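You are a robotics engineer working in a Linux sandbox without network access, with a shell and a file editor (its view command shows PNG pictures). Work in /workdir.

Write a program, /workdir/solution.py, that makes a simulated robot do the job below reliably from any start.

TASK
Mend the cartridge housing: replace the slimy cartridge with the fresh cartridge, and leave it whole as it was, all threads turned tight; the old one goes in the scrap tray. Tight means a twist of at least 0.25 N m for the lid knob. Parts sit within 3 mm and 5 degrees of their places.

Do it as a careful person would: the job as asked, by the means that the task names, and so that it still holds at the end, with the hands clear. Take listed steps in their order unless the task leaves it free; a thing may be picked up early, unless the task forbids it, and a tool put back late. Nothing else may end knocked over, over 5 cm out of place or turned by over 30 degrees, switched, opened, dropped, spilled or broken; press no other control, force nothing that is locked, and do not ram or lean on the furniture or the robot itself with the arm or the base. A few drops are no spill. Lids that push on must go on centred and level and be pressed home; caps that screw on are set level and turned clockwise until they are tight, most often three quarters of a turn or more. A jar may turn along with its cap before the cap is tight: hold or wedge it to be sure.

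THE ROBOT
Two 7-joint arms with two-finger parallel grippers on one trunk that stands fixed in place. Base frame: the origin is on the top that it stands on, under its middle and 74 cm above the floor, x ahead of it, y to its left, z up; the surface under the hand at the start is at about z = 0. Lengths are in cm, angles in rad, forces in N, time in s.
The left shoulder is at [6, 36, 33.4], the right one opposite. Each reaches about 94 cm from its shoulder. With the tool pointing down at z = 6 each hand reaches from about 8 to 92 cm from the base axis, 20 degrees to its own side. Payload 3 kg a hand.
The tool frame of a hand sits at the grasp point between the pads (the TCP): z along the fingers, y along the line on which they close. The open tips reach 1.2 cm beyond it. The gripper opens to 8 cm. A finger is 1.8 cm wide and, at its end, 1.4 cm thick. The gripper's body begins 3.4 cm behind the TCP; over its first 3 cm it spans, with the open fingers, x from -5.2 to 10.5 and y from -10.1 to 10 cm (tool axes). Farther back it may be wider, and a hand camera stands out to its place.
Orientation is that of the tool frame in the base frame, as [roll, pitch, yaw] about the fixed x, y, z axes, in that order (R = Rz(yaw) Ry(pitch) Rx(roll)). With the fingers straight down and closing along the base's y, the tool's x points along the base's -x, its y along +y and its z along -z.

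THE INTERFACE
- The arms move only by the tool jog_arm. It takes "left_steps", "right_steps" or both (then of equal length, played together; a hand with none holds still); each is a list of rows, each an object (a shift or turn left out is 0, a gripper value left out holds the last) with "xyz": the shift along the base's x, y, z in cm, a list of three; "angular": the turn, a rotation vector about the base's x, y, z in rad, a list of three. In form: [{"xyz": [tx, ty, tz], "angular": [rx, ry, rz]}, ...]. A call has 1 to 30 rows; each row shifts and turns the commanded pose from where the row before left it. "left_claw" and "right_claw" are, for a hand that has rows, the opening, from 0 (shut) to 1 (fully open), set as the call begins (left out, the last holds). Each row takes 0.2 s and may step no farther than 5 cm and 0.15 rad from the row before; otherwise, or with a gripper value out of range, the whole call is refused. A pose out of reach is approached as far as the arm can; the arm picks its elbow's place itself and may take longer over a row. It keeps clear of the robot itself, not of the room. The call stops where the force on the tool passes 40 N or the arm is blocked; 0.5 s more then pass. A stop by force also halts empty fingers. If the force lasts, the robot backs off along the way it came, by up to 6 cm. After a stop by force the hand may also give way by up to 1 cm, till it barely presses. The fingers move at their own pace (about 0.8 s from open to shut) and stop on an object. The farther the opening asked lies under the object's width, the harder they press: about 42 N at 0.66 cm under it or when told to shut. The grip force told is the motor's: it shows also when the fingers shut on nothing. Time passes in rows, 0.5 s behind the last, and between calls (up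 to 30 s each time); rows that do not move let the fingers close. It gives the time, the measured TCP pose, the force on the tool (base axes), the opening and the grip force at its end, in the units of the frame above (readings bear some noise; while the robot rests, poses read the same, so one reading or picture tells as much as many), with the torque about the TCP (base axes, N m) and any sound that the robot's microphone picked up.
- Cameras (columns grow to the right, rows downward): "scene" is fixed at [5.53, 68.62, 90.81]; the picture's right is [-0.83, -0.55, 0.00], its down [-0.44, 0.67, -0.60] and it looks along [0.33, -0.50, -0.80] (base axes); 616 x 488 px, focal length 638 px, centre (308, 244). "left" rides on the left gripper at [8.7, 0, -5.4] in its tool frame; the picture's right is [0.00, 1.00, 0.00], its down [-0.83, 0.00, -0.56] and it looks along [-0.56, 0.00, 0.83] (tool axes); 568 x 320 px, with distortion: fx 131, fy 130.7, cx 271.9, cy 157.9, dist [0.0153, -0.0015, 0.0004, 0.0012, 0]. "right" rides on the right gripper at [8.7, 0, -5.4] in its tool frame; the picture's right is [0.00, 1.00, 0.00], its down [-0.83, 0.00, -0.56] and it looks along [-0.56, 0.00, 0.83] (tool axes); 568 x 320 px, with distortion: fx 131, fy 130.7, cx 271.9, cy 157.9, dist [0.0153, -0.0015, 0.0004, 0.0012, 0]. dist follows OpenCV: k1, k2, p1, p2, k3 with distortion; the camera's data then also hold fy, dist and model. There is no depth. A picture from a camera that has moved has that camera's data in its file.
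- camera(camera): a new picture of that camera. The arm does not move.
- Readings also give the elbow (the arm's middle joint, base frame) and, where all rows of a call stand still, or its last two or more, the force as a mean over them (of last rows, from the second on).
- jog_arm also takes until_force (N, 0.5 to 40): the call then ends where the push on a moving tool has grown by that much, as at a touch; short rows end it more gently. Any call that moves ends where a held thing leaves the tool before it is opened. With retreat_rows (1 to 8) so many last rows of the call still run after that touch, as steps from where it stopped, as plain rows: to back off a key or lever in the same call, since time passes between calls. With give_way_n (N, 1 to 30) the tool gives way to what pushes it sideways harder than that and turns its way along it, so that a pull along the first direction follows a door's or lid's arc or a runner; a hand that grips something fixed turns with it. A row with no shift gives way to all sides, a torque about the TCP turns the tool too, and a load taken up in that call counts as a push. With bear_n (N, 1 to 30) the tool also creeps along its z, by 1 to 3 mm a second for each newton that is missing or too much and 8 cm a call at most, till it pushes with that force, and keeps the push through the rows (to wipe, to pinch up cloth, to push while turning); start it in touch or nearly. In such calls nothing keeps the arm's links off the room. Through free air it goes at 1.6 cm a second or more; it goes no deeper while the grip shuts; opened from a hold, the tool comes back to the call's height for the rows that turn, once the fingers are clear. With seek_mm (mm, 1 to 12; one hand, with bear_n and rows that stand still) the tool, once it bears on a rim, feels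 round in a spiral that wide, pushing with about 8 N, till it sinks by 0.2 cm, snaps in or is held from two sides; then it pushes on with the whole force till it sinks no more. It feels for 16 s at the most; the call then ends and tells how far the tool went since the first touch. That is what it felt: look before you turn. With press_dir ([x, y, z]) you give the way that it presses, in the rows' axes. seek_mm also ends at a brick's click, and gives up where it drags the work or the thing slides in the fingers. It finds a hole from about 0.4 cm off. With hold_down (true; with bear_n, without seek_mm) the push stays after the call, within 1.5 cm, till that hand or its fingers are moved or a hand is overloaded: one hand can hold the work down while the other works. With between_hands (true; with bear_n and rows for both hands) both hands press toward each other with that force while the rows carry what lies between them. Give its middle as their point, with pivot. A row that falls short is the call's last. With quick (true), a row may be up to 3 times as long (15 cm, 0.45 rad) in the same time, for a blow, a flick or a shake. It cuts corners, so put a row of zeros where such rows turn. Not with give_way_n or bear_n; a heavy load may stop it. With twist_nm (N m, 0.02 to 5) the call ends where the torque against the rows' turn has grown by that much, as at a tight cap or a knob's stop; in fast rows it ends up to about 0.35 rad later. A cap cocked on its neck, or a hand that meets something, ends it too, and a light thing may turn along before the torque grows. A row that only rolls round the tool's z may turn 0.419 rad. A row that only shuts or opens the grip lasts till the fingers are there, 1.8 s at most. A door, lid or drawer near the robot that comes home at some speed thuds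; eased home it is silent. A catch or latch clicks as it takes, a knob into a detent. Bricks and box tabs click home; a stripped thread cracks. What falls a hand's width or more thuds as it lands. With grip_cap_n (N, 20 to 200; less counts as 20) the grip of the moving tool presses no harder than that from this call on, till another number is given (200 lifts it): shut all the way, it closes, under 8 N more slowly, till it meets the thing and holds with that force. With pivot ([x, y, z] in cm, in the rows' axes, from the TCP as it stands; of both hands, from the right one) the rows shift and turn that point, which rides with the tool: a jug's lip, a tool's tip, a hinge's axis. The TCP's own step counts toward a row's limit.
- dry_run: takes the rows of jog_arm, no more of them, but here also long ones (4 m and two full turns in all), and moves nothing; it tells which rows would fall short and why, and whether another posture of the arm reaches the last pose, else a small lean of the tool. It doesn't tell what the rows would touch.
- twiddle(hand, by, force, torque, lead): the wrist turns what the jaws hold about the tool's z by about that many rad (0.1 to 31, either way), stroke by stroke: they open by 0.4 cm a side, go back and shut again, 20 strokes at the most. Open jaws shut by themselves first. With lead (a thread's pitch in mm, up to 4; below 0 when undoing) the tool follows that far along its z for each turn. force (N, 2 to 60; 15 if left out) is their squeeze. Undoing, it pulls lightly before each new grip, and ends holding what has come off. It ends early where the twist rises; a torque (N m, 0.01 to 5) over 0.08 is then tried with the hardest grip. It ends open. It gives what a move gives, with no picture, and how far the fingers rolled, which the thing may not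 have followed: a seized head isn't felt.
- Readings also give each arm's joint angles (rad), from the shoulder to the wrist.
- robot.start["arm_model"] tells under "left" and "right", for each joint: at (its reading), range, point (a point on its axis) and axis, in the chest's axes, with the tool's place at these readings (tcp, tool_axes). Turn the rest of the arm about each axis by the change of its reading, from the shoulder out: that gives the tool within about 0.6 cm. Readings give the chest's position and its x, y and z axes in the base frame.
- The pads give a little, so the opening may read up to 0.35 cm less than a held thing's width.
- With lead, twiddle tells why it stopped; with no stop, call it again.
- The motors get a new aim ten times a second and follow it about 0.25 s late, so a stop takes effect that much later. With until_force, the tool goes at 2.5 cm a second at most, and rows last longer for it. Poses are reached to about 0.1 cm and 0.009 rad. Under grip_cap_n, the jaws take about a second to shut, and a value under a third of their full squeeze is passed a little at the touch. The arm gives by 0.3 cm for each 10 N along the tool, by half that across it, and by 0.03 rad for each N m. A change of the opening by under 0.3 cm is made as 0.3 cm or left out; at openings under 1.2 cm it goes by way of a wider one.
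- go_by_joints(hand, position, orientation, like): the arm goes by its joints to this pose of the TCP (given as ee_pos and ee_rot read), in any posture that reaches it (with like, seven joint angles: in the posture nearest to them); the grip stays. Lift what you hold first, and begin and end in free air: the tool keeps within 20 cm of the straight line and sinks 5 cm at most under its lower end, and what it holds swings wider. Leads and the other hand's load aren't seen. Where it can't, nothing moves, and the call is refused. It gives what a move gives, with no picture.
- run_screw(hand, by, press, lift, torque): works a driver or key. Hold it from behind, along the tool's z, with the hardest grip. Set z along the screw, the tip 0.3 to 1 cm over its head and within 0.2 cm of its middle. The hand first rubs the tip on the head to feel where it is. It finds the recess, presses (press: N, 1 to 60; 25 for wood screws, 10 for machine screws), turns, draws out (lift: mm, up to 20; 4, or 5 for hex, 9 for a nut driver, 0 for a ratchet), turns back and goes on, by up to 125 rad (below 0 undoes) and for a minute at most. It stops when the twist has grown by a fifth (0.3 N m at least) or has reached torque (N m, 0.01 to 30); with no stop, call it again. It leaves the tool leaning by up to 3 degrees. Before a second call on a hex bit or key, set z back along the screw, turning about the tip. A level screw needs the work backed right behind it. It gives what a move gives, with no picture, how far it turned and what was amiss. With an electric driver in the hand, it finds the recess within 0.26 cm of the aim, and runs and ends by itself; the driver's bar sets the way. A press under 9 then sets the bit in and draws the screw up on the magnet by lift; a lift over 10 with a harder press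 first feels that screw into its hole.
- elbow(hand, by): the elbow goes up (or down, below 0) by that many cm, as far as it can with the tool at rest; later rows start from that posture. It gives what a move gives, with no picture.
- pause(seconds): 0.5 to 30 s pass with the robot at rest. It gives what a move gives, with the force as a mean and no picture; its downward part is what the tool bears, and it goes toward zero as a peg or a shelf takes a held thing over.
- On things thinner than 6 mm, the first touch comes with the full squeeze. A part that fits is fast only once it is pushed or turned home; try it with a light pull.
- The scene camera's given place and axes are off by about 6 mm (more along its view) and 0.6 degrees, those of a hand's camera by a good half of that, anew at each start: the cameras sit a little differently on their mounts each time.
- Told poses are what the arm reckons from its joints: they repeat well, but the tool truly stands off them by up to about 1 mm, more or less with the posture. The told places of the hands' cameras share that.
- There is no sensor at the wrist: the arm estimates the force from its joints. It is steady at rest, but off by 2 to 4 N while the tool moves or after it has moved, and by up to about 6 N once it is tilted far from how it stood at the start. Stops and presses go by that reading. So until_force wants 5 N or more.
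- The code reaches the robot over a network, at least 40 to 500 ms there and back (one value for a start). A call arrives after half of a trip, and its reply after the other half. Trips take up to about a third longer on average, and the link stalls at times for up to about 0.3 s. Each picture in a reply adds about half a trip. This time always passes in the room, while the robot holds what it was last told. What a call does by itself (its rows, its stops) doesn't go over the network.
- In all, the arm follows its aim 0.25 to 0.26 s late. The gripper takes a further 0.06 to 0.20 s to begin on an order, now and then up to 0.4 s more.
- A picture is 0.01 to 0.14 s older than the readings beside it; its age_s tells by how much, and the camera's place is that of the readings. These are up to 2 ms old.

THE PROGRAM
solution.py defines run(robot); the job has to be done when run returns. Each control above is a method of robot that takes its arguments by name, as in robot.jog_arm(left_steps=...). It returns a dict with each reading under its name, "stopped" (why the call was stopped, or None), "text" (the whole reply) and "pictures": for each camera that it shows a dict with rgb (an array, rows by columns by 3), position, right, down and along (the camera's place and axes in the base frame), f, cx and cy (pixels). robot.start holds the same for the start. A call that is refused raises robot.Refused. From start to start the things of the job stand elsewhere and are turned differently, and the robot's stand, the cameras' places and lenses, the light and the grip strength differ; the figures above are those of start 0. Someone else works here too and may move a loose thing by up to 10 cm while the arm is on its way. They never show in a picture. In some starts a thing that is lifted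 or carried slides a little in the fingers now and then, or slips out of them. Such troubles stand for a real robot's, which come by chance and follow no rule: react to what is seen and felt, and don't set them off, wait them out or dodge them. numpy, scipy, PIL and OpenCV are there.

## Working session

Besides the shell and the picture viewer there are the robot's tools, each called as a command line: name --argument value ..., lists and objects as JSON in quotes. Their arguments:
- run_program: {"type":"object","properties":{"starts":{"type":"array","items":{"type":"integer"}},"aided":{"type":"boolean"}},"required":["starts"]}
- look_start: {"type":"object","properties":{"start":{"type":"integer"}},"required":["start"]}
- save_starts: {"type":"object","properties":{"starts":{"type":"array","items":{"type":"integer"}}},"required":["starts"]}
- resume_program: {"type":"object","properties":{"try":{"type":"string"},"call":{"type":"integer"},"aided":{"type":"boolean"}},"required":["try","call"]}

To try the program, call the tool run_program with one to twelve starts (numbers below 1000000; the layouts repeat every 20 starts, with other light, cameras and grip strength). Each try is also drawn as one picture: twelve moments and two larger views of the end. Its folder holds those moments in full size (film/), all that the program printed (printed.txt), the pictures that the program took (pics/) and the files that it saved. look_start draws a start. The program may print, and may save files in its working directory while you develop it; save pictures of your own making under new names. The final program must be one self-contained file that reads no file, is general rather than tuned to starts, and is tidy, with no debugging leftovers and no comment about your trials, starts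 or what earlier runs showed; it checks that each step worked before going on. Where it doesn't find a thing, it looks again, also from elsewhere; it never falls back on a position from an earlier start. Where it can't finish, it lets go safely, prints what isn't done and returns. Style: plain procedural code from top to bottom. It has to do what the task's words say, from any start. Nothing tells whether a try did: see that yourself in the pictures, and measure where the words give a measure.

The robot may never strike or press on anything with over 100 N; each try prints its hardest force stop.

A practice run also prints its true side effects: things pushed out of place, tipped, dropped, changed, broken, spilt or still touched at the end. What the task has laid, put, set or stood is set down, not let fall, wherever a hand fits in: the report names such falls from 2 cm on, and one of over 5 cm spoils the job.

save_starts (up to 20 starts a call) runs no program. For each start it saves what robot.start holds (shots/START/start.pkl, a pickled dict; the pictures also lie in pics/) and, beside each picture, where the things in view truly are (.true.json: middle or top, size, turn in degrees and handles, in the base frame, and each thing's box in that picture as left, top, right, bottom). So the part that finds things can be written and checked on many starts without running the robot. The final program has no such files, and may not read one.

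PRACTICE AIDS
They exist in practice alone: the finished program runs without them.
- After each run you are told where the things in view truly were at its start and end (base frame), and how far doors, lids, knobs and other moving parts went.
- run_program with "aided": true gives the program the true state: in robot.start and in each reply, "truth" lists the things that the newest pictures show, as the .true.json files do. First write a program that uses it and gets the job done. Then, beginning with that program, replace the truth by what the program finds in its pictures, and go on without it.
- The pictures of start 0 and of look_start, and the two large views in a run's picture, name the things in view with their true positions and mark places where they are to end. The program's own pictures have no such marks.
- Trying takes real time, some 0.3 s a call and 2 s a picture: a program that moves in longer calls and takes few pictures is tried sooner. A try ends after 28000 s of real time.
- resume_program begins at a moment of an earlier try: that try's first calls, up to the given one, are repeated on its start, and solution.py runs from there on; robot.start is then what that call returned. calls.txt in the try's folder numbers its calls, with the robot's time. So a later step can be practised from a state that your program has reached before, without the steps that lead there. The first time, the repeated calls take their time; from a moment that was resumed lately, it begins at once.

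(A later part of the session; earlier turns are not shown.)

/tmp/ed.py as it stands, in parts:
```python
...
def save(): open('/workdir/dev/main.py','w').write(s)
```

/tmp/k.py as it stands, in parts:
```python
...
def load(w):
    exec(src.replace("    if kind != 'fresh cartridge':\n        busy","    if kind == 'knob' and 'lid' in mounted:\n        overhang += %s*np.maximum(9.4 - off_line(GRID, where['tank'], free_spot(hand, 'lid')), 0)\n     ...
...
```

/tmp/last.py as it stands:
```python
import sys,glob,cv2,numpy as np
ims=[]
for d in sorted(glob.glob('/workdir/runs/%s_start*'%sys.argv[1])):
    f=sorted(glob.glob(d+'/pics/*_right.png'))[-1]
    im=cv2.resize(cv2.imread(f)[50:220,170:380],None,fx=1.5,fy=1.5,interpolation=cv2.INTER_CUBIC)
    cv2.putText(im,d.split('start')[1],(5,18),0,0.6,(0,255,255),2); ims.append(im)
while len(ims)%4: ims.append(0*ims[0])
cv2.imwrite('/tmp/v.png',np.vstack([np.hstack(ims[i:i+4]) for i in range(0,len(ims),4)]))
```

resume_program --try "067_start326" --call 49 --aided true

```text
start 326: the program ran to its end; ended at 323 s after 46 calls; force stops 0; side effects: cf knob is still touched; picture: runs/075_start326/film.png
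truly, at the start (base frame, cm): fresh cartridge middle [17.5, -16.7, 6.3], turned -44.0 degrees; housing lid middle [25.0, 5.0, 15.6], turned -90.0 degrees; lid knob middle [25.0, 5.0, 19.9], turned -90.0 degrees; scrap top [34.0, 32.1, 0.4], turned -103.0 degrees; leaflet middle [56.5, 34.2, 13.3], turned -88.0 degrees; scrap tray middle [34.0, 32.1, 1.5], turned -103.0 degrees
truly, at the end (base frame, cm): fresh cartridge middle [17.5, -16.7, 6.3], turned -44.0 degrees; housing lid middle [25.0, 4.8, 15.6], turned -75.0 degrees; lid knob middle [25.1, 4.8, 21.2], turned 77.0 degrees; scrap top [34.0, 32.1, 0.4], turned -103.0 degrees; housing tank middle [25.1, 4.8, 9.9], turned -75.0 degrees; spacer comb middle [8.0, 21.0, 1.0], turned -99.0 degrees; scrap tray middle [34.0, 32.1, 1.5], turned -103.0 degrees; leaflet middle [56.5, 34.2, 13.3], turned -88.0 degrees
True
as if seated t 234.7 [25.05, 5.05, 21.48] gap 4.38 None
    lid knob {'centre': [25.0, 4.9, 21.2], 'yaw': 80.0, 'tilt': 0}
    housing tank {'centre': [25.1, 4.9, 9.9], 'yaw': -85.0, 'tilt': 0}
set back t 244.2 [25.03, 5.01, 20.69] gap 6.98 None
    lid knob {'centre': [25.1, 4.9, 20.4], 'yaw': 73.0, 'tilt': 0}
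    housing tank {'centre': [25.1, 4.9, 9.9], 'yaw': -85.0, 'tilt': 0}
True
z 19.0 t 249.4 [25.05, 4.98, 21.48] gap 4.35 None
    lid knob {'centre': [25.0, 4.9, 21.2], 'yaw': 74.0, 'tilt': 0}
    housing tank {'centre': [25.1, 4.9, 9.9], 'yaw': -85.0, 'tilt': 0}
set back t 258.8 [25.09, 5.01, 20.69] gap 6.94 None
    lid knob {'centre': [25.0, 4.9, 20.4], 'yaw': 74.0, 'tilt': 0}
    housing tank {'centre': [25.0, 4.9, 9.9], 'yaw': -84.0, 'tilt': 0}
True
z 18.5 t 287.5 [24.98, 4.72, 21.22] gap 4.48 it has come off its thread and is still held
    lid knob {'centre': [25.0, 4.8, 21.0], 'yaw': -112.0, 'tilt': 0}
    housing tank {'centre': [25.1, 4.8, 9.9], 'yaw': -79.0, 'tilt': 0}
set back t 302.6 [25.07, 4.97, 20.64] gap 6.94 None
    lid knob {'centre': [25.0, 4.8, 20.4], 'yaw': 73.0, 'tilt': 0}
    housing tank {'centre': [25.0, 4.8, 9.9], 'yaw': -79.0, 'tilt': 0}
True
z 18.5 t 322.4 [25.14, 4.94, 21.51] gap 4.42 None
    lid knob {'centre': [25.1, 4.8, 21.2], 'yaw': 77.0, 'tilt': 0}
    housing tank {'centre': [25.1, 4.8, 9.9], 'yaw': -75.0, 'tilt': 0}
```

```bash
cd /workdir; cp dev/main.py dev/main_v14.py; ls runs/067_start331/pics | grep png | tr '\n' ' '; python3 - <<'E'
from PIL import Image, ImageDraw
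import glob, json
fs=sorted(glob.glob('runs/067_start331/pics/*.png'))[-18:-2]
W=Image.new('RGB',(4*400,4*225))
for k,f in enumerate(fs):
    i=Image.open(f).resize((400,225)); j=json.load(open(f[:-3]+'json'))
    ImageDraw.Draw(i).text((3,3),f.split('/')[-1]+' '+str([round(x) for x in j['position']]),fill='yellow')
    W.paste(i,((k%4)*400,(k//4)*225))
W.save('/tmp/v.png')
E
cat > solution.py <<'E'
def run(robot):
    print(robot.start['text'])
E
```

```text
000_left.png 000_right.png 000_scene.png 005_right.png 008_right.png 014_right.png 017_right.png 021_right.png 025_right.png 057_right.png 060_right.png 079_right.png 084_left.png 087_left.png 090_left.png 093_left.png 097_left.png 114_left.png 117_left.png 122_right.png 126_right.png 142_right.png 146_right.png 150_right.png 165_right.png 169_right.png 173_right.png 178_right.png 195_right.png 198_right.png 203_right.png 217_right.png 221_right.png 224_right.png 229_right.png 245_right.png 248_right.png 268_right.png 
```

View /tmp/v.png

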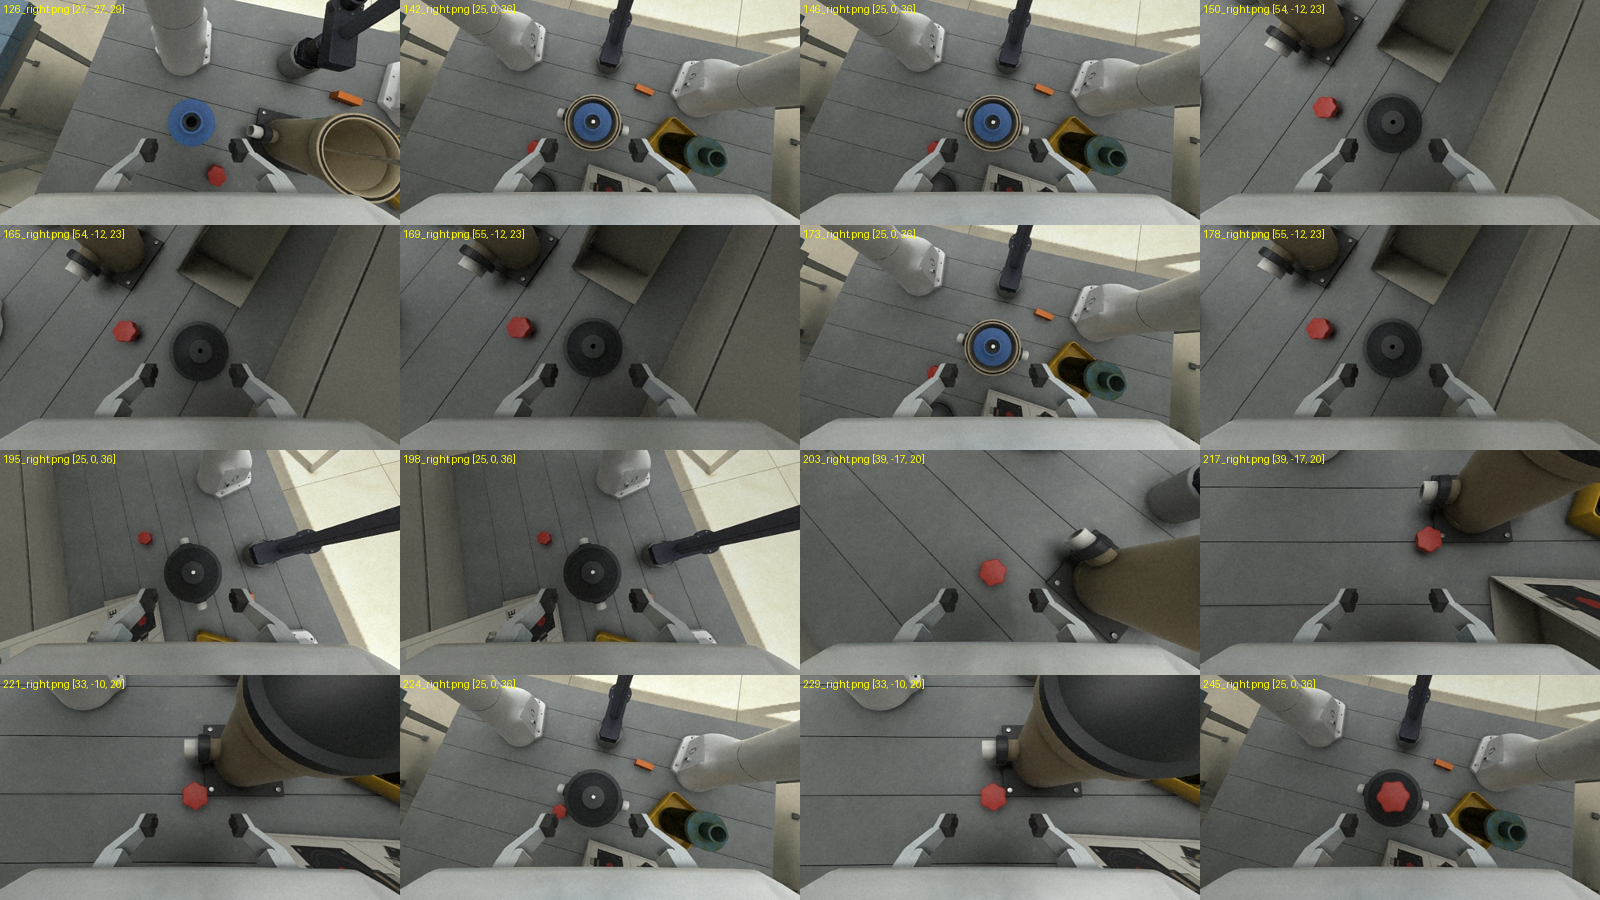

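resume_program --try "067_start331" --call 134

```text
start 331: the program ran to its end; ended at 446 s after 0 calls; force stops 1, the hardest at 40 N; side effects: none; picture: runs/076_start331/film.png
truly, at the start (base frame, cm): fresh cartridge middle [26.9, -27.2, 6.3], turned 101.0 degrees; housing lid middle [25.0, 0.0, 15.6], turned -90.0 degrees; lid knob middle [25.0, 0.0, 19.9], turned -90.0 degrees; scrap top [25.6, 30.0, 0.4], turned -119.0 degrees; leaflet middle [50.4, 23.3, 13.3], turned -92.0 degrees
truly, at the end (base frame, cm): fresh cartridge middle [25.0, 0.0, 8.3], turned 97.0 degrees; housing lid middle [55.3, -12.4, 2.9], turned -91.0 degrees; lid knob middle [39.1, -17.0, 1.4], turned -1.0 degrees; slimy cartridge middle [25.8, 29.8, 6.7], turned -135.0 degrees; scrap top [25.6, 30.0, 0.4], turned -119.0 degrees; housing tank middle [25.0, 0.0, 9.9], turned -90.0 degrees; leaflet middle [50.4, 23.3, 13.3], turned -92.0 degrees
time: 445.5
left_ee_pos: [28.02, 61.98, 44.9]
left_ee_rot: [-3.142, 0.002, -3.138]
left_contact_force: [-0.6, -1.9, 0.3]
left_moment: [0.38, -0.12, -0.23]
left_finger_gap: 8.0
left_grip_force: 0.0
left_joint angles: [-0.257, -0.789, -0.436, 2.398, -0.304, 1.485, -0.545]
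left_elbow: [-11.48, 35.0, 61.0]
right_ee_pos: [53.71, -12.37, 16.44]
right_ee_rot: [3.14, -0.443, -2.093]
right_contact_force: [-1.1, 0.9, 2.7]
right_moment: [-0.08, -0.18, 0.01]
right_finger_gap: 1.99
right_grip_force: 0.0
right_joint angles: [0.162, 0.417, 0.396, 1.95, -0.38, 1.237, -0.284]
right_elbow: [25.01, -29.7, 59.19]
right joints allow a turn about the tool's z of: [2.443, -3.665]
chest position: [-0.0, -0.01, 33.4]
chest axes: [[1.0, 0.0001, 0.0001], [-0.0001, 1.0, 0.0], [-0.0001, 0.0, 1.0]]
head pan, tilt: [0.293, 0.983]
stops so far: 1, the hardest at 40 N
stopped in row 5 (right hand): the held thing left the tool; the commanded pose is now the measured one
```

```bash
cd /workdir; cat > solution.py <<'E'
def run(robot):
    print('\n'.join(l for l in robot.start['text'].split('\n') if not l.startswith(('left', 'chest', 'head'))))
E
```

```text
(no output)
```

resume_program --try "067_start331" --call 57

```text
start 331: the program ran to its end; ended at 267 s after 0 calls; force stops 1, the hardest at 40 N; side effects: cf lid is still touched; picture: runs/077_start331/film.png
truly, at the start (base frame, cm): fresh cartridge middle [26.9, -27.2, 6.3], turned 101.0 degrees; housing lid middle [25.0, 0.0, 15.6], turned -90.0 degrees; lid knob middle [25.0, 0.0, 19.9], turned -90.0 degrees; scrap top [25.6, 30.0, 0.4], turned -119.0 degrees; leaflet middle [50.4, 23.3, 13.3], turned -92.0 degrees
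truly, at the end (base frame, cm): fresh cartridge middle [26.9, -27.2, 6.3], turned 101.0 degrees; housing lid middle [53.6, -12.4, 2.9], turned -90.0 degrees; lid knob middle [39.1, -17.0, 1.4], turned -1.0 degrees; slimy cartridge middle [25.0, 0.0, 8.3], turned -90.0 degrees; scrap top [25.6, 30.0, 0.4], turned -119.0 degrees; housing tank middle [25.0, 0.0, 9.9], turned -90.0 degrees; leaflet middle [50.4, 23.3, 13.3], turned -92.0 degrees
time: 266.5
right_ee_pos: [53.59, -12.4, 5.29]
right_ee_rot: [3.141, 0.004, -2.094]
right_contact_force: [-0.5, 2.5, 0.4]
right_moment: [-0.27, -0.15, 0.03]
right_finger_gap: 4.37
right_grip_force: 33.9
right_joint angles: [0.291, 0.469, 0.15, 2.271, -0.166, 0.408, -0.471]
right_elbow: [26.3, -28.6, 57.9]
right joints allow a turn about the tool's z of: [3.316, -3.84]
stops so far: 1, the hardest at 40 N
stopped in row 4 (right hand): the force on the tool changed by as much as was asked; the commanded pose now lies on the row's line, as far along as the tool got
```

resume_program --try "067_start331" --call 56

```text
start 331: the program ran to its end; ended at 265 s after 0 calls; force stops 1, the hardest at 40 N; side effects: cf lid is still touched; picture: runs/078_start331/film.png
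truly, at the start (base frame, cm): fresh cartridge middle [26.9, -27.2, 6.3], turned 101.0 degrees; housing lid middle [25.0, 0.0, 15.6], turned -90.0 degrees; lid knob middle [25.0, 0.0, 19.9], turned -90.0 degrees; scrap top [25.6, 30.0, 0.4], turned -119.0 degrees; leaflet middle [50.4, 23.3, 13.3], turned -92.0 degrees
truly, at the end (base frame, cm): fresh cartridge middle [26.9, -27.2, 6.3], turned 101.0 degrees; housing lid middle [53.6, -12.5, 2.9], turned -90.0 degrees; lid knob middle [39.1, -17.0, 1.4], turned -1.0 degrees; slimy cartridge middle [25.0, 0.0, 8.3], turned -90.0 degrees; scrap top [25.6, 30.0, 0.4], turned -119.0 degrees; housing tank middle [25.0, 0.0, 9.9], turned -90.0 degrees; leaflet middle [50.4, 23.3, 13.3], turned -92.0 degrees
time: 264.8
right_ee_pos: [53.56, -12.44, 5.3]
right_ee_rot: [3.141, 0.004, -2.094]
right_contact_force: [-0.7, 2.0, -0.2]
right_moment: [-0.19, 0.01, 0.03]
right_finger_gap: 4.37
right_grip_force: 33.8
right_joint angles: [0.291, 0.468, 0.148, 2.271, -0.166, 0.408, -0.469]
right_elbow: [26.3, -28.6, 57.9]
right joints allow a turn about the tool's z of: [3.316, -3.84]
stops so far: 1, the hardest at 40 N
stopped in row 10 (right hand): the force on the tool passed its limit at 40 N (the readings are from after the stop); the commanded pose is now the measured one
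```

```bash
cd /workdir; cp dev/main.py solution.py; python3 -m py_compile solution.py && echo compiled; awk 'length>120' solution.py | wc -l; grep -n -E "open\(|pickle|truth|import " solution.py; diff dev/main_v13.py solution.py
```

```text
compiled
0
7:import cv2
8:import numpy as np
9:from scipy.optimize import differential_evolution, minimize
10:from scipy.spatial.transform import Rotation
795,796c795,796
< def turn_knob(robot, hand, sense, **options):
<     """Turn the knob up (-1) or down (1) its rod till it stops. Tells why it did."""
---
> def turn_knob(robot, hand, sense, torque):
>     """Turn the knob up (-1) or down (1) its rod, with a torque at most, till it stops. Tells why it did."""
800,801c800,801
<         readings.update(robot.twiddle(hand=hand, by=7 * sense, force=20, lead=1.25 * sense, **options))
<         if readings['stopped'] and (sense > 0 or 'come off' in readings['stopped']):
---
>         readings.update(robot.twiddle(hand=hand, by=7 * sense, force=20, lead=1.25 * sense, torque=torque))
>         if readings['stopped']:
805a806,820
> def lifts(robot, hand):
>     """Grip the knob and try it with a light pull. True if it comes along."""
>     jaws(robot, hand, 0.0)
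>     place, yaw, lean = pose(hand)
>     return move(robot, hand, [(place + [0, 0, 0.8], yaw, lean)], 0.1, until_force=8)
> 
> 
> def free_knob(robot, hand):
>     """Get the knob off its rod, with too little twist to turn the housing along. True if it came off."""
>     # On the start of its thread, the knob turns no farther, but lifts off.
>     if where['knob'][2] > PARTS['knob']['seat'] and lifts(robot, hand):
>         return True
>     return any('come off' in turn_knob(robot, hand, -1, torque) or lifts(robot, hand) for torque in (0.35, 0.7))
> 
> 
809c824
<         if kind != 'knob' or not on_housing(where[kind]) or turn_knob(robot, hand, -1):
---
>         if kind != 'knob' or not on_housing(where[kind]) or free_knob(robot, hand):
1028c1043
<         if surround(robot, hand, kind) and turn_knob(robot, hand, 1, torque=0.5):
---
>         if surround(robot, hand, kind) and turn_knob(robot, hand, 1, 0.5):
```

run_program --starts '[336,337,338,339,340,341,342,343,344,345,346,347]'

```text
start 336: the program ran to its end; ended at 648 s after 194 calls; force stops 0; side effects: none; picture: runs/079_start336/film.png
truly, at the start (base frame, cm): fresh cartridge middle [24.6, -24.4, 6.3], turned -40.0 degrees; housing lid middle [20.0, 0.0, 15.6], turned -90.0 degrees; lid knob middle [20.0, 0.0, 19.9], turned -90.0 degrees; scrap top [20.8, 29.6, 0.4], turned -89.0 degrees; leaflet middle [50.0, 22.5, 13.3], turned -96.0 degrees
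truly, at the end (base frame, cm): housing lid middle [20.0, 0.0, 15.6], turned -90.0 degrees; lid knob middle [20.0, 0.0, 19.9], turned -33.0 degrees; slimy cartridge middle [20.8, 29.5, 6.7], turned -90.0 degrees; scrap top [20.8, 29.6, 0.4], turned -89.0 degrees
Done: the fresh cartridge is in, the knob is tight and the old cartridge is in the tray.

start 337: the program ran to its end; ended at 868 s after 299 calls; force stops 0; side effects: none; picture: runs/079_start337/film.png
truly, at the start (base frame, cm): fresh cartridge middle [29.0, -24.5, 6.3], turned -56.0 degrees; housing lid middle [35.0, 5.0, 15.6], turned -90.0 degrees; lid knob middle [35.0, 5.0, 19.9], turned -90.0 degrees; scrap top [33.8, 29.5, 0.4], turned -73.0 degrees; leaflet middle [60.7, 26.7, 13.3], turned -81.0 degrees; scrap tray middle [33.8, 29.5, 1.5], turned -73.0 degrees
truly, at the end (base frame, cm): fresh cartridge middle [34.9, 4.9, 8.3], turned -56.0 degrees; housing lid middle [35.0, 5.0, 15.6], turned -89.0 degrees; lid knob middle [35.0, 4.9, 19.9], turned -141.0 degrees; slimy cartridge middle [34.0, 29.4, 6.7], turned -120.0 degrees; scrap top [33.8, 29.5, 0.4], turned -73.0 degrees
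The knob slipped out of the fingers and has to be found again.
The knob slipped out of the fingers and has to be found again.
Done: the fresh cartridge is in, the knob is tight and the old cartridge is in the tray.

start 338: the program ran to its end; ended at 655 s after 188 calls; force stops 0; side effects: none; picture: runs/079_start338/film.png
truly, at the start (base frame, cm): fresh cartridge middle [24.0, -28.6, 6.3], turned -33.0 degrees; housing lid middle [25.0, -5.0, 15.6], turned -90.0 degrees; lid knob middle [25.0, -5.0, 19.9], turned -90.0 degrees; leaflet middle [54.1, 24.1, 13.3], turned -79.0 degrees
truly, at the end (base frame, cm): housing lid middle [25.0, -5.1, 15.6], turned -89.0 degrees; lid knob middle [25.0, -5.0, 19.9], turned 41.0 degrees; slimy cartridge middle [29.4, 21.5, 6.7], turned -90.0 degrees; scrap top [29.2, 21.5, 0.4], turned -85.0 degrees
Done: the fresh cartridge is in, the knob is tight and the old cartridge is in the tray.

start 339: the program ran to its end; ended at 675 s after 211 calls; force stops 0; side effects: none; picture: runs/079_start339/film.png
truly, at the start (base frame, cm): fresh cartridge middle [37.0, -20.5, 6.3], turned 164.0 degrees; housing lid middle [25.0, 0.0, 15.6], turned -90.0 degrees; lid knob middle [25.0, 0.0, 19.9], turned -90.0 degrees; scrap top [23.0, 27.3, 0.4], turned -73.0 degrees; leaflet middle [50.8, 20.3, 13.3], turned -103.0 degrees
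truly, at the end (base frame, cm): fresh cartridge middle [25.0, -0.1, 8.3], turned -151.0 degrees; housing lid middle [25.0, -0.1, 15.6], turned -90.0 degrees; lid knob middle [25.0, 0.0, 19.9], turned 56.0 degrees; slimy cartridge middle [23.2, 27.2, 6.7], turned -90.0 degrees; scrap top [23.0, 27.3, 0.4], turned -73.0 degrees
Done: the fresh cartridge is in, the knob is tight and the old cartridge is in the tray.

start 340: the program ran to its end; ended at 647 s after 186 calls; force stops 0; side effects: none; picture: runs/079_start340/film.png
truly, at the start (base frame, cm): fresh cartridge middle [24.7, -15.5, 6.3], turned 170.0 degrees; housing lid middle [35.0, 10.0, 15.6], turned -90.0 degrees; lid knob middle [35.0, 10.0, 19.9], turned -90.0 degrees; scrap top [37.7, 37.7, 0.4], turned -98.0 degrees; leaflet middle [60.5, 34.2, 13.3], turned -85.0 degrees; scrap tray middle [37.7, 37.7, 1.5], turned -98.0 degrees; housing tank middle [35.0, 10.0, 9.9], turned -90.0 degrees
truly, at the end (base frame, cm): housing lid middle [34.9, 9.9, 15.6], turned -91.0 degrees; lid knob middle [34.9, 10.0, 19.9], turned -84.0 degrees; slimy cartridge middle [37.9, 37.8, 6.7], turned -150.0 degrees; scrap top [37.7, 37.7, 0.4], turned -98.0 degrees
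Done: the fresh cartridge is in, the knob is tight and the old cartridge is in the tray.

start 341: the program ran to its end; ended at 661 s after 195 calls; force stops 0; side effects: none; picture: runs/079_start341/film.png
truly, at the start (base frame, cm): fresh cartridge middle [42.3, -32.7, 6.3], turned -35.0 degrees; housing lid middle [35.0, 0.0, 15.6], turned -90.0 degrees; lid knob middle [35.0, 0.0, 19.9], turned -90.0 degrees; scrap top [30.9, 29.1, 0.4], turned -72.0 degrees; leaflet middle [59.2, 17.7, 13.3], turned -84.0 degrees; housing tank middle [35.0, 0.0, 9.9], turned -90.0 degrees
truly, at the end (base frame, cm): housing lid middle [35.0, -0.2, 15.6], turned -74.0 degrees; lid knob middle [35.0, -0.1, 19.9], turned -143.0 degrees; slimy cartridge middle [31.0, 29.0, 6.7], turned -90.0 degrees; scrap top [30.9, 29.1, 0.4], turned -72.0 degrees
Done: the fresh cartridge is in, the knob is tight and the old cartridge is in the tray.

start 342: the program ran to its end; ended at 696 s after 207 calls; force stops 0; side effects: none; picture: runs/079_start342/film.png
truly, at the start (base frame, cm): fresh cartridge middle [29.5, -30.2, 6.3], turned -85.0 degrees; housing lid middle [35.0, 0.0, 15.6], turned -90.0 degrees; lid knob middle [35.0, 0.0, 19.9], turned -90.0 degrees; scrap top [34.3, 28.6, 0.4], turned -71.0 degrees; leaflet middle [67.6, 23.0, 13.3], turned -84.0 degrees
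truly, at the end (base frame, cm): fresh cartridge middle [35.0, -0.1, 8.3], turned -88.0 degrees; housing lid middle [35.0, 0.0, 15.6], turned -89.0 degrees; lid knob middle [35.0, 0.0, 19.9], turned 156.0 degrees; slimy cartridge middle [34.4, 28.7, 6.7], turned -90.0 degrees; scrap top [34.3, 28.6, 0.4], turned -71.0 degrees
The knob slipped out of the fingers and has to be found again.
Done: the fresh cartridge is in, the knob is tight and the old cartridge is in the tray.

start 343: the program ran to its end; ended at 638 s after 190 calls; force stops 0; side effects: none; picture: runs/079_start343/film.png
truly, at the start (base frame, cm): fresh cartridge middle [28.9, -19.4, 6.3], turned -129.0 degrees; housing lid middle [25.0, 5.0, 15.6], turned -90.0 degrees; lid knob middle [25.0, 5.0, 19.9], turned -90.0 degrees; scrap top [24.9, 33.4, 0.4], turned -105.0 degrees; leaflet middle [48.6, 28.9, 13.3], turned -90.0 degrees
truly, at the end (base frame, cm): housing lid middle [25.1, 5.0, 15.6], turned -89.0 degrees; lid knob middle [25.0, 5.0, 19.9], turned -3.0 degrees; slimy cartridge middle [25.1, 33.3, 6.7], turned -135.0 degrees; scrap top [24.9, 33.4, 0.4], turned -105.0 degrees
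Done: the fresh cartridge is in, the knob is tight and the old cartridge is in the tray.

start 344: the program ran to its end; ended at 651 s after 189 calls; force stops 0; side effects: none; picture: runs/079_start344/film.png
truly, at the start (base frame, cm): fresh cartridge middle [13.4, -12.9, 6.3], turned 24.0 degrees; housing lid middle [30.0, 5.0, 15.6], turned -90.0 degrees; lid knob middle [30.0, 5.0, 19.9], turned -90.0 degrees; scrap top [29.7, 32.2, 0.4], turned -66.0 degrees; leaflet middle [53.7, 21.5, 13.3], turned -96.0 degrees; housing tank middle [30.0, 5.0, 9.9], turned -90.0 degrees; scrap tray middle [29.7, 32.2, 1.5], turned -66.0 degrees
truly, at the end (base frame, cm): fresh cartridge middle [30.0, 4.9, 8.3], turned 54.0 degrees; housing lid middle [30.1, 4.9, 15.6], turned -90.0 degrees; lid knob middle [30.0, 5.0, 19.9], turned -135.0 degrees; slimy cartridge middle [29.7, 32.3, 6.7], turned -105.0 degrees; scrap top [29.7, 32.2, 0.4], turned -66.0 degrees
Done: the fresh cartridge is in, the knob is tight and the old cartridge is in the tray.

start 345: the program ran to its end; ended at 624 s after 192 calls; force stops 0; side effects: none; picture: runs/079_start345/film.png
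truly, at the start (base frame, cm): fresh cartridge middle [34.5, -32.9, 6.3], turned -110.0 degrees; housing lid middle [25.0, -10.0, 15.6], turned -90.0 degrees; lid knob middle [25.0, -10.0, 19.9], turned -90.0 degrees; scrap top [25.0, 19.9, 0.4], turned -92.0 degrees; leaflet middle [52.4, 25.3, 13.3], turned -101.0 degrees
truly, at the end (base frame, cm): housing lid middle [24.9, -10.1, 15.6], turned -90.0 degrees; lid knob middle [24.9, -10.1, 19.9], turned -140.0 degrees; slimy cartridge middle [25.1, 19.7, 6.7], turned -120.0 degrees; scrap top [25.0, 19.9, 0.4], turned -92.0 degrees
Done: the fresh cartridge is in, the knob is tight and the old cartridge is in the tray.

start 346: the program ran to its end; ended at 627 s after 188 calls; force stops 0; side effects: none; picture: runs/079_start346/film.png
truly, at the start (base frame, cm): fresh cartridge middle [17.5, -16.7, 6.3], turned -44.0 degrees; housing lid middle [25.0, 5.0, 15.6], turned -90.0 degrees; lid knob middle [25.0, 5.0, 19.9], turned -90.0 degrees; scrap top [34.0, 32.1, 0.4], turned -103.0 degrees; leaflet middle [56.5, 34.2, 13.3], turned -88.0 degrees
truly, at the end (base frame, cm): housing lid middle [25.0, 4.9, 15.6], turned -92.0 degrees; lid knob middle [25.0, 4.9, 19.9], turned -5.0 degrees; slimy cartridge middle [34.2, 32.0, 6.7], turned -120.0 degrees; scrap top [34.0, 32.1, 0.4], turned -103.0 degrees
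Done: the fresh cartridge is in, the knob is tight and the old cartridge is in the tray.

start 347: the program ran to its end; ended at 615 s after 187 calls; force stops 0; side effects: none; picture: runs/079_start347/film.png
truly, at the start (base frame, cm): fresh cartridge middle [33.3, -26.4, 6.3], turned -5.0 degrees; housing lid middle [35.0, -5.0, 15.6], turned -90.0 degrees; lid knob middle [35.0, -5.0, 19.9], turned -90.0 degrees; scrap top [30.5, 22.1, 0.4], turned -82.0 degrees; leaflet middle [65.6, 21.1, 13.3], turned -96.0 degrees
truly, at the end (base frame, cm): fresh cartridge middle [34.9, -5.0, 8.3], turned -5.0 degrees; housing lid middle [35.0, -5.0, 15.6], turned -90.0 degrees; lid knob middle [35.0, -5.0, 19.9], turned -142.0 degrees; slimy cartridge middle [30.6, 22.2, 6.7], turned -90.0 degrees; scrap top [30.5, 22.1, 0.4], turned -82.0 degrees
Done: the fresh cartridge is in, the knob is tight and the old cartridge is in the tray.
```

```bash
cd /workdir; python3 /tmp/last.py 079; cp /tmp/v.png /tmp/v1.png; ls runs/079_start341/pics | grep png | tr '\n' ' '; python3 - <<'E'
from PIL import Image, ImageDraw
import glob
fs=sorted(glob.glob('runs/079_start341/film/*'))
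W=Image.new('RGB',(1280,400))
for k,f in enumerate((fs[0],fs[-1])):
    W.paste(Image.open(f),(k*640,0))
W.save('/tmp/v2.png')
E
```

```text
000_left.png 000_right.png 000_scene.png 006_right.png 010_right.png 015_right.png 019_right.png 022_right.png 026_right.png 058_right.png 061_right.png 080_right.png 086_left.png 089_left.png 093_left.png 096_left.png 099_left.png 102_left.png 119_left.png 122_left.png 127_right.png 131_right.png 148_right.png 151_right.png 155_right.png 174_right.png 177_right.png 182_right.png 199_right.png 202_right.png 224_right.png 
```

View /tmp/v1.png

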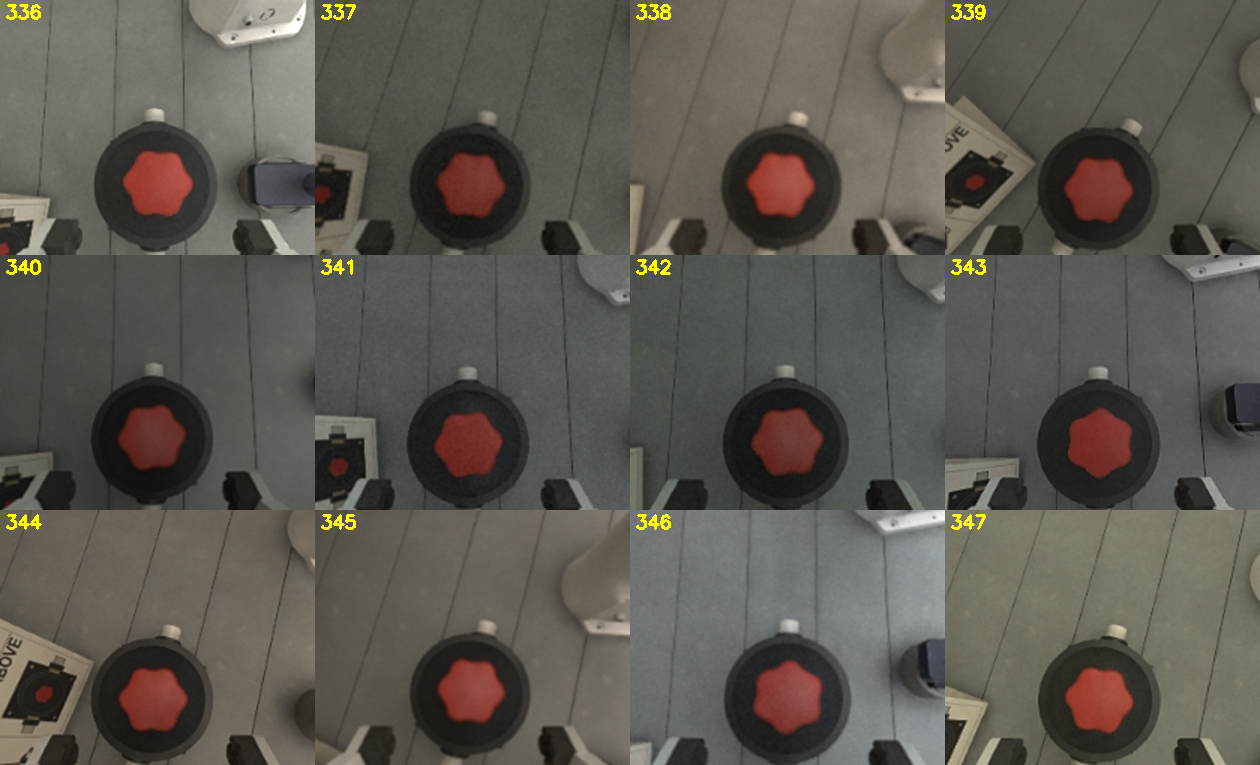

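View /tmp/v2.png

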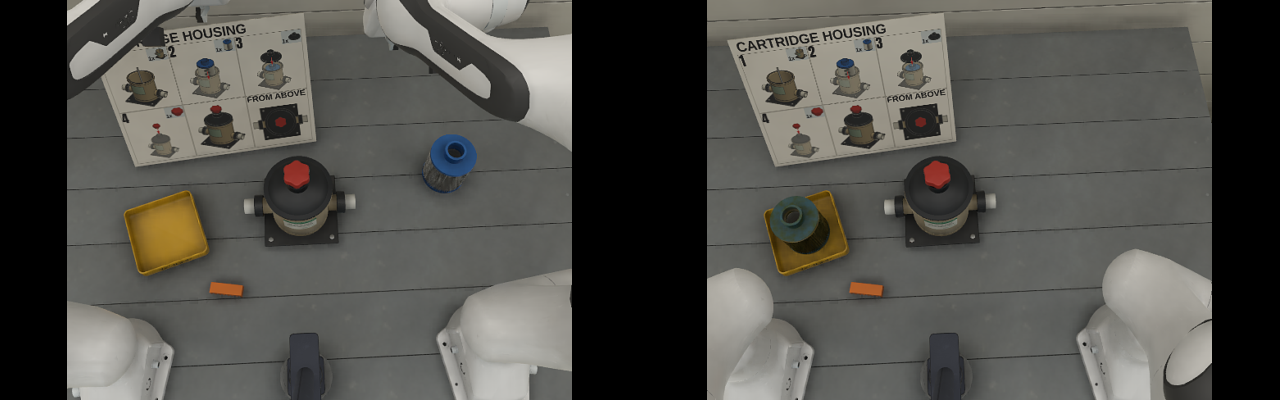

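run_program --starts '[348,349,350,351,352,353,354,355,356,357,358,359]'

```text
start 348: the program ran to its end; ended at 648 s after 191 calls; force stops 1, the hardest at 40 N; side effects: none; picture: runs/080_start348/film.png
truly, at the start (base frame, cm): fresh cartridge middle [17.7, -20.6, 6.3], turned -121.0 degrees; housing lid middle [30.0, 5.0, 15.6], turned -90.0 degrees; lid knob middle [30.0, 5.0, 19.9], turned -90.0 degrees; scrap top [26.0, 32.4, 0.4], turned -92.0 degrees; leaflet middle [49.8, 42.6, 13.3], turned -94.0 degrees; scrap tray middle [26.0, 32.4, 1.5], turned -92.0 degrees
truly, at the end (base frame, cm): housing lid middle [29.9, 4.9, 15.6], turned -89.0 degrees; lid knob middle [30.0, 5.0, 19.9], turned -134.0 degrees; slimy cartridge middle [26.1, 32.5, 6.7], turned -135.0 degrees; scrap top [26.0, 32.4, 0.4], turned -92.0 degrees
Done: the fresh cartridge is in, the knob is tight and the old cartridge is in the tray.

start 349: the program ran to its end; ended at 623 s after 192 calls; force stops 0; side effects: none; picture: runs/080_start349/film.png
truly, at the start (base frame, cm): fresh cartridge middle [24.5, -37.9, 6.3], turned 1.0 degrees; housing lid middle [25.0, -10.0, 15.6], turned -90.0 degrees; lid knob middle [25.0, -10.0, 19.9], turned -90.0 degrees; scrap top [20.0, 11.5, 0.4], turned -95.0 degrees; leaflet middle [45.7, 22.6, 13.3], turned -87.0 degrees; housing tank middle [25.0, -10.0, 9.9], turned -90.0 degrees
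truly, at the end (base frame, cm): housing lid middle [25.0, -10.1, 15.6], turned -90.0 degrees; lid knob middle [25.0, -10.0, 19.9], turned 175.0 degrees; slimy cartridge middle [20.0, 11.4, 6.7], turned -90.0 degrees; scrap top [20.0, 11.5, 0.4], turned -95.0 degrees
Done: the fresh cartridge is in, the knob is tight and the old cartridge is in the tray.

start 350: the program ran to its end; ended at 724 s after 204 calls; force stops 0; side effects: none; picture: runs/080_start350/film.png
truly, at the start (base frame, cm): fresh cartridge middle [38.6, -23.7, 6.3], turned 85.0 degrees; housing lid middle [25.0, -5.0, 15.6], turned -90.0 degrees; lid knob middle [25.0, -5.0, 19.9], turned -90.0 degrees; leaflet middle [47.9, 34.0, 13.3], turned -89.0 degrees
truly, at the end (base frame, cm): housing lid middle [24.9, -5.1, 15.6], turned -98.0 degrees; lid knob middle [25.0, -5.1, 19.9], turned -129.0 degrees; slimy cartridge middle [24.9, 22.2, 6.7], turned -105.0 degrees; scrap top [24.7, 22.2, 0.4], turned -112.0 degrees
The lid slipped out of the fingers and has to be found again.
Done: the fresh cartridge is in, the knob is tight and the old cartridge is in the tray.

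start 351: the program ran to its end; ended at 678 s after 190 calls; force stops 0; side effects: none; picture: runs/080_start351/film.png
truly, at the start (base frame, cm): fresh cartridge middle [26.9, -27.2, 6.3], turned 101.0 degrees; housing lid middle [25.0, 0.0, 15.6], turned -90.0 degrees; lid knob middle [25.0, 0.0, 19.9], turned -90.0 degrees; scrap top [25.6, 30.0, 0.4], turned -119.0 degrees; leaflet middle [50.4, 23.3, 13.3], turned -92.0 degrees
truly, at the end (base frame, cm): housing lid middle [25.1, -0.1, 15.6], turned -91.0 degrees; lid knob middle [25.0, -0.1, 19.9], turned -5.0 degrees; slimy cartridge middle [25.7, 29.7, 6.7], turned -120.0 degrees; scrap top [25.6, 30.0, 0.4], turned -119.0 degrees
Done: the fresh cartridge is in, the knob is tight and the old cartridge is in the tray.

start 352: the program ran to its end; ended at 653 s after 206 calls; force stops 0; side effects: none; picture: runs/080_start352/film.png
truly, at the start (base frame, cm): fresh cartridge middle [12.7, -21.2, 6.3], turned -110.0 degrees; housing lid middle [30.0, -5.0, 15.6], turned -90.0 degrees; lid knob middle [30.0, -5.0, 19.9], turned -90.0 degrees; scrap top [26.7, 21.2, 0.4], turned -116.0 degrees; leaflet middle [59.1, 18.6, 13.3], turned -90.0 degrees; scrap tray middle [26.7, 21.2, 1.5], turned -116.0 degrees
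truly, at the end (base frame, cm): fresh cartridge middle [29.8, -5.1, 8.3], turned -110.0 degrees; housing lid middle [29.8, -5.1, 15.6], turned -91.0 degrees; lid knob middle [29.9, -5.1, 19.9], turned -165.0 degrees; slimy cartridge middle [26.7, 21.1, 6.7], turned -90.0 degrees; scrap top [26.7, 21.2, 0.4], turned -116.0 degrees
Done: the fresh cartridge is in, the knob is tight and the old cartridge is in the tray.

start 353: the program ran to its end; ended at 660 s after 193 calls; force stops 0; side effects: none; picture: runs/080_start353/film.png
truly, at the start (base frame, cm): fresh cartridge middle [34.5, -23.4, 6.3], turned 20.0 degrees; housing lid middle [35.0, 5.0, 15.6], turned -90.0 degrees; lid knob middle [35.0, 5.0, 19.9], turned -90.0 degrees; scrap top [36.6, 29.5, 0.4], turned -85.0 degrees; leaflet middle [57.2, 44.1, 13.3], turned -93.0 degrees
truly, at the end (base frame, cm): housing lid middle [35.1, 5.0, 15.6], turned -90.0 degrees; lid knob middle [35.0, 5.0, 19.9], turned 104.0 degrees; slimy cartridge middle [36.7, 29.3, 6.7], turned -180.0 degrees; scrap top [36.5, 29.5, 0.4], turned -85.0 degrees
Done: the fresh cartridge is in, the knob is tight and the old cartridge is in the tray.

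start 354: the program ran to its end; ended at 618 s after 190 calls; force stops 0; side effects: none; picture: runs/080_start354/film.png
truly, at the start (base frame, cm): fresh cartridge middle [19.3, -27.0, 6.3], turned -59.0 degrees; housing lid middle [30.0, -5.0, 15.6], turned -90.0 degrees; lid knob middle [30.0, -5.0, 19.9], turned -90.0 degrees; scrap top [26.7, 19.6, 0.4], turned -110.0 degrees; leaflet middle [60.3, 19.3, 13.3], turned -83.0 degrees
truly, at the end (base frame, cm): fresh cartridge middle [30.0, -5.0, 8.3], turned -60.0 degrees; housing lid middle [29.9, -5.1, 15.6], turned -90.0 degrees; lid knob middle [30.0, -5.0, 19.9], turned -133.0 degrees; slimy cartridge middle [27.0, 19.6, 6.7], turned -90.0 degrees; scrap top [26.7, 19.5, 0.4], turned -110.0 degrees
Done: the fresh cartridge is in, the knob is tight and the old cartridge is in the tray.

start 355: the program ran to its end; ended at 622 s after 188 calls; force stops 0; side effects: none; picture: runs/080_start355/film.png
truly, at the start (base frame, cm): fresh cartridge middle [20.0, -26.5, 6.3], turned -61.0 degrees; housing lid middle [30.0, 0.0, 15.6], turned -90.0 degrees; lid knob middle [30.0, 0.0, 19.9], turned -90.0 degrees; scrap top [25.0, 28.8, 0.4], turned -95.0 degrees; leaflet middle [57.1, 26.1, 13.3], turned -103.0 degrees
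truly, at the end (base frame, cm): fresh cartridge middle [30.0, -0.2, 8.3], turned -61.0 degrees; housing lid middle [30.0, -0.1, 15.6], turned -90.0 degrees; lid knob middle [30.0, -0.1, 19.9], turned -134.0 degrees; slimy cartridge middle [25.3, 28.7, 6.7], turned -90.0 degrees; scrap top [25.0, 28.8, 0.4], turned -95.0 degrees
Done: the fresh cartridge is in, the knob is tight and the old cartridge is in the tray.

start 356: the program ran to its end; ended at 651 s after 197 calls; force stops 0; side effects: none; picture: runs/080_start356/film.png
truly, at the start (base frame, cm): fresh cartridge middle [24.6, -24.4, 6.3], turned -40.0 degrees; housing lid middle [20.0, 0.0, 15.6], turned -90.0 degrees; lid knob middle [20.0, 0.0, 19.9], turned -90.0 degrees; scrap top [20.8, 29.6, 0.4], turned -89.0 degrees; leaflet middle [50.0, 22.5, 13.3], turned -96.0 degrees
truly, at the end (base frame, cm): housing lid middle [20.1, 0.0, 15.6], turned -90.0 degrees; lid knob middle [20.0, 0.0, 19.9], turned -31.0 degrees; slimy cartridge middle [20.9, 29.6, 6.7], turned -90.0 degrees; scrap top [20.8, 29.6, 0.4], turned -89.0 degrees
Done: the fresh cartridge is in, the knob is tight and the old cartridge is in the tray.

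start 357: the program ran to its end; ended at 633 s after 206 calls; force stops 0; side effects: none; picture: runs/080_start357/film.png
truly, at the start (base frame, cm): fresh cartridge middle [29.0, -24.5, 6.3], turned -56.0 degrees; housing lid middle [35.0, 5.0, 15.6], turned -90.0 degrees; lid knob middle [35.0, 5.0, 19.9], turned -90.0 degrees; scrap top [33.8, 29.5, 0.4], turned -73.0 degrees; leaflet middle [60.7, 26.7, 13.3], turned -81.0 degrees; scrap tray middle [33.8, 29.5, 1.5], turned -73.0 degrees; housing tank middle [35.0, 5.0, 9.9], turned -90.0 degrees
truly, at the end (base frame, cm): fresh cartridge middle [34.8, 5.1, 8.3], turned -60.0 degrees; housing lid middle [34.8, 5.0, 15.6], turned -90.0 degrees; lid knob middle [35.0, 5.0, 19.9], turned 107.0 degrees; slimy cartridge middle [33.9, 29.4, 6.7], turned -120.0 degrees; scrap top [33.8, 29.5, 0.4], turned -73.0 degrees
The fresh cartridge slipped out of the fingers and has to be found again.
Done: the fresh cartridge is in, the knob is tight and the old cartridge is in the tray.

start 358: the program ran to its end; ended at 699 s after 196 calls; force stops 0; side effects: none; picture: runs/080_start358/film.png
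truly, at the start (base frame, cm): fresh cartridge middle [24.0, -28.6, 6.3], turned -33.0 degrees; housing lid middle [25.0, -5.0, 15.6], turned -90.0 degrees; lid knob middle [25.0, -5.0, 19.9], turned -90.0 degrees; leaflet middle [54.1, 24.1, 13.3], turned -79.0 degrees
truly, at the end (base frame, cm): fresh cartridge middle [24.9, -5.1, 8.3], turned -31.0 degrees; housing lid middle [25.1, -5.1, 15.6], turned -89.0 degrees; lid knob middle [25.0, -5.0, 19.9], turned -173.0 degrees; slimy cartridge middle [29.3, 21.6, 6.7], turned -90.0 degrees; scrap top [29.2, 21.5, 0.4], turned -85.0 degrees
Done: the fresh cartridge is in, the knob is tight and the old cartridge is in the tray.

start 359: the program ran to its end; ended at 679 s after 193 calls; force stops 0; side effects: none; picture: runs/080_start359/film.png
truly, at the start (base frame, cm): fresh cartridge middle [37.0, -20.5, 6.3], turned 164.0 degrees; housing lid middle [25.0, 0.0, 15.6], turned -90.0 degrees; lid knob middle [25.0, 0.0, 19.9], turned -90.0 degrees; scrap top [23.0, 27.3, 0.4], turned -73.0 degrees; leaflet middle [50.8, 20.3, 13.3], turned -103.0 degrees
truly, at the end (base frame, cm): housing lid middle [24.9, 0.0, 15.6], turned -91.0 degrees; lid knob middle [25.0, 0.0, 19.9], turned 57.0 degrees; slimy cartridge middle [23.2, 27.4, 6.7], turned -90.0 degrees; scrap top [23.0, 27.3, 0.4], turned -73.0 degrees
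Done: the fresh cartridge is in, the knob is tight and the old cartridge is in the tray.
```

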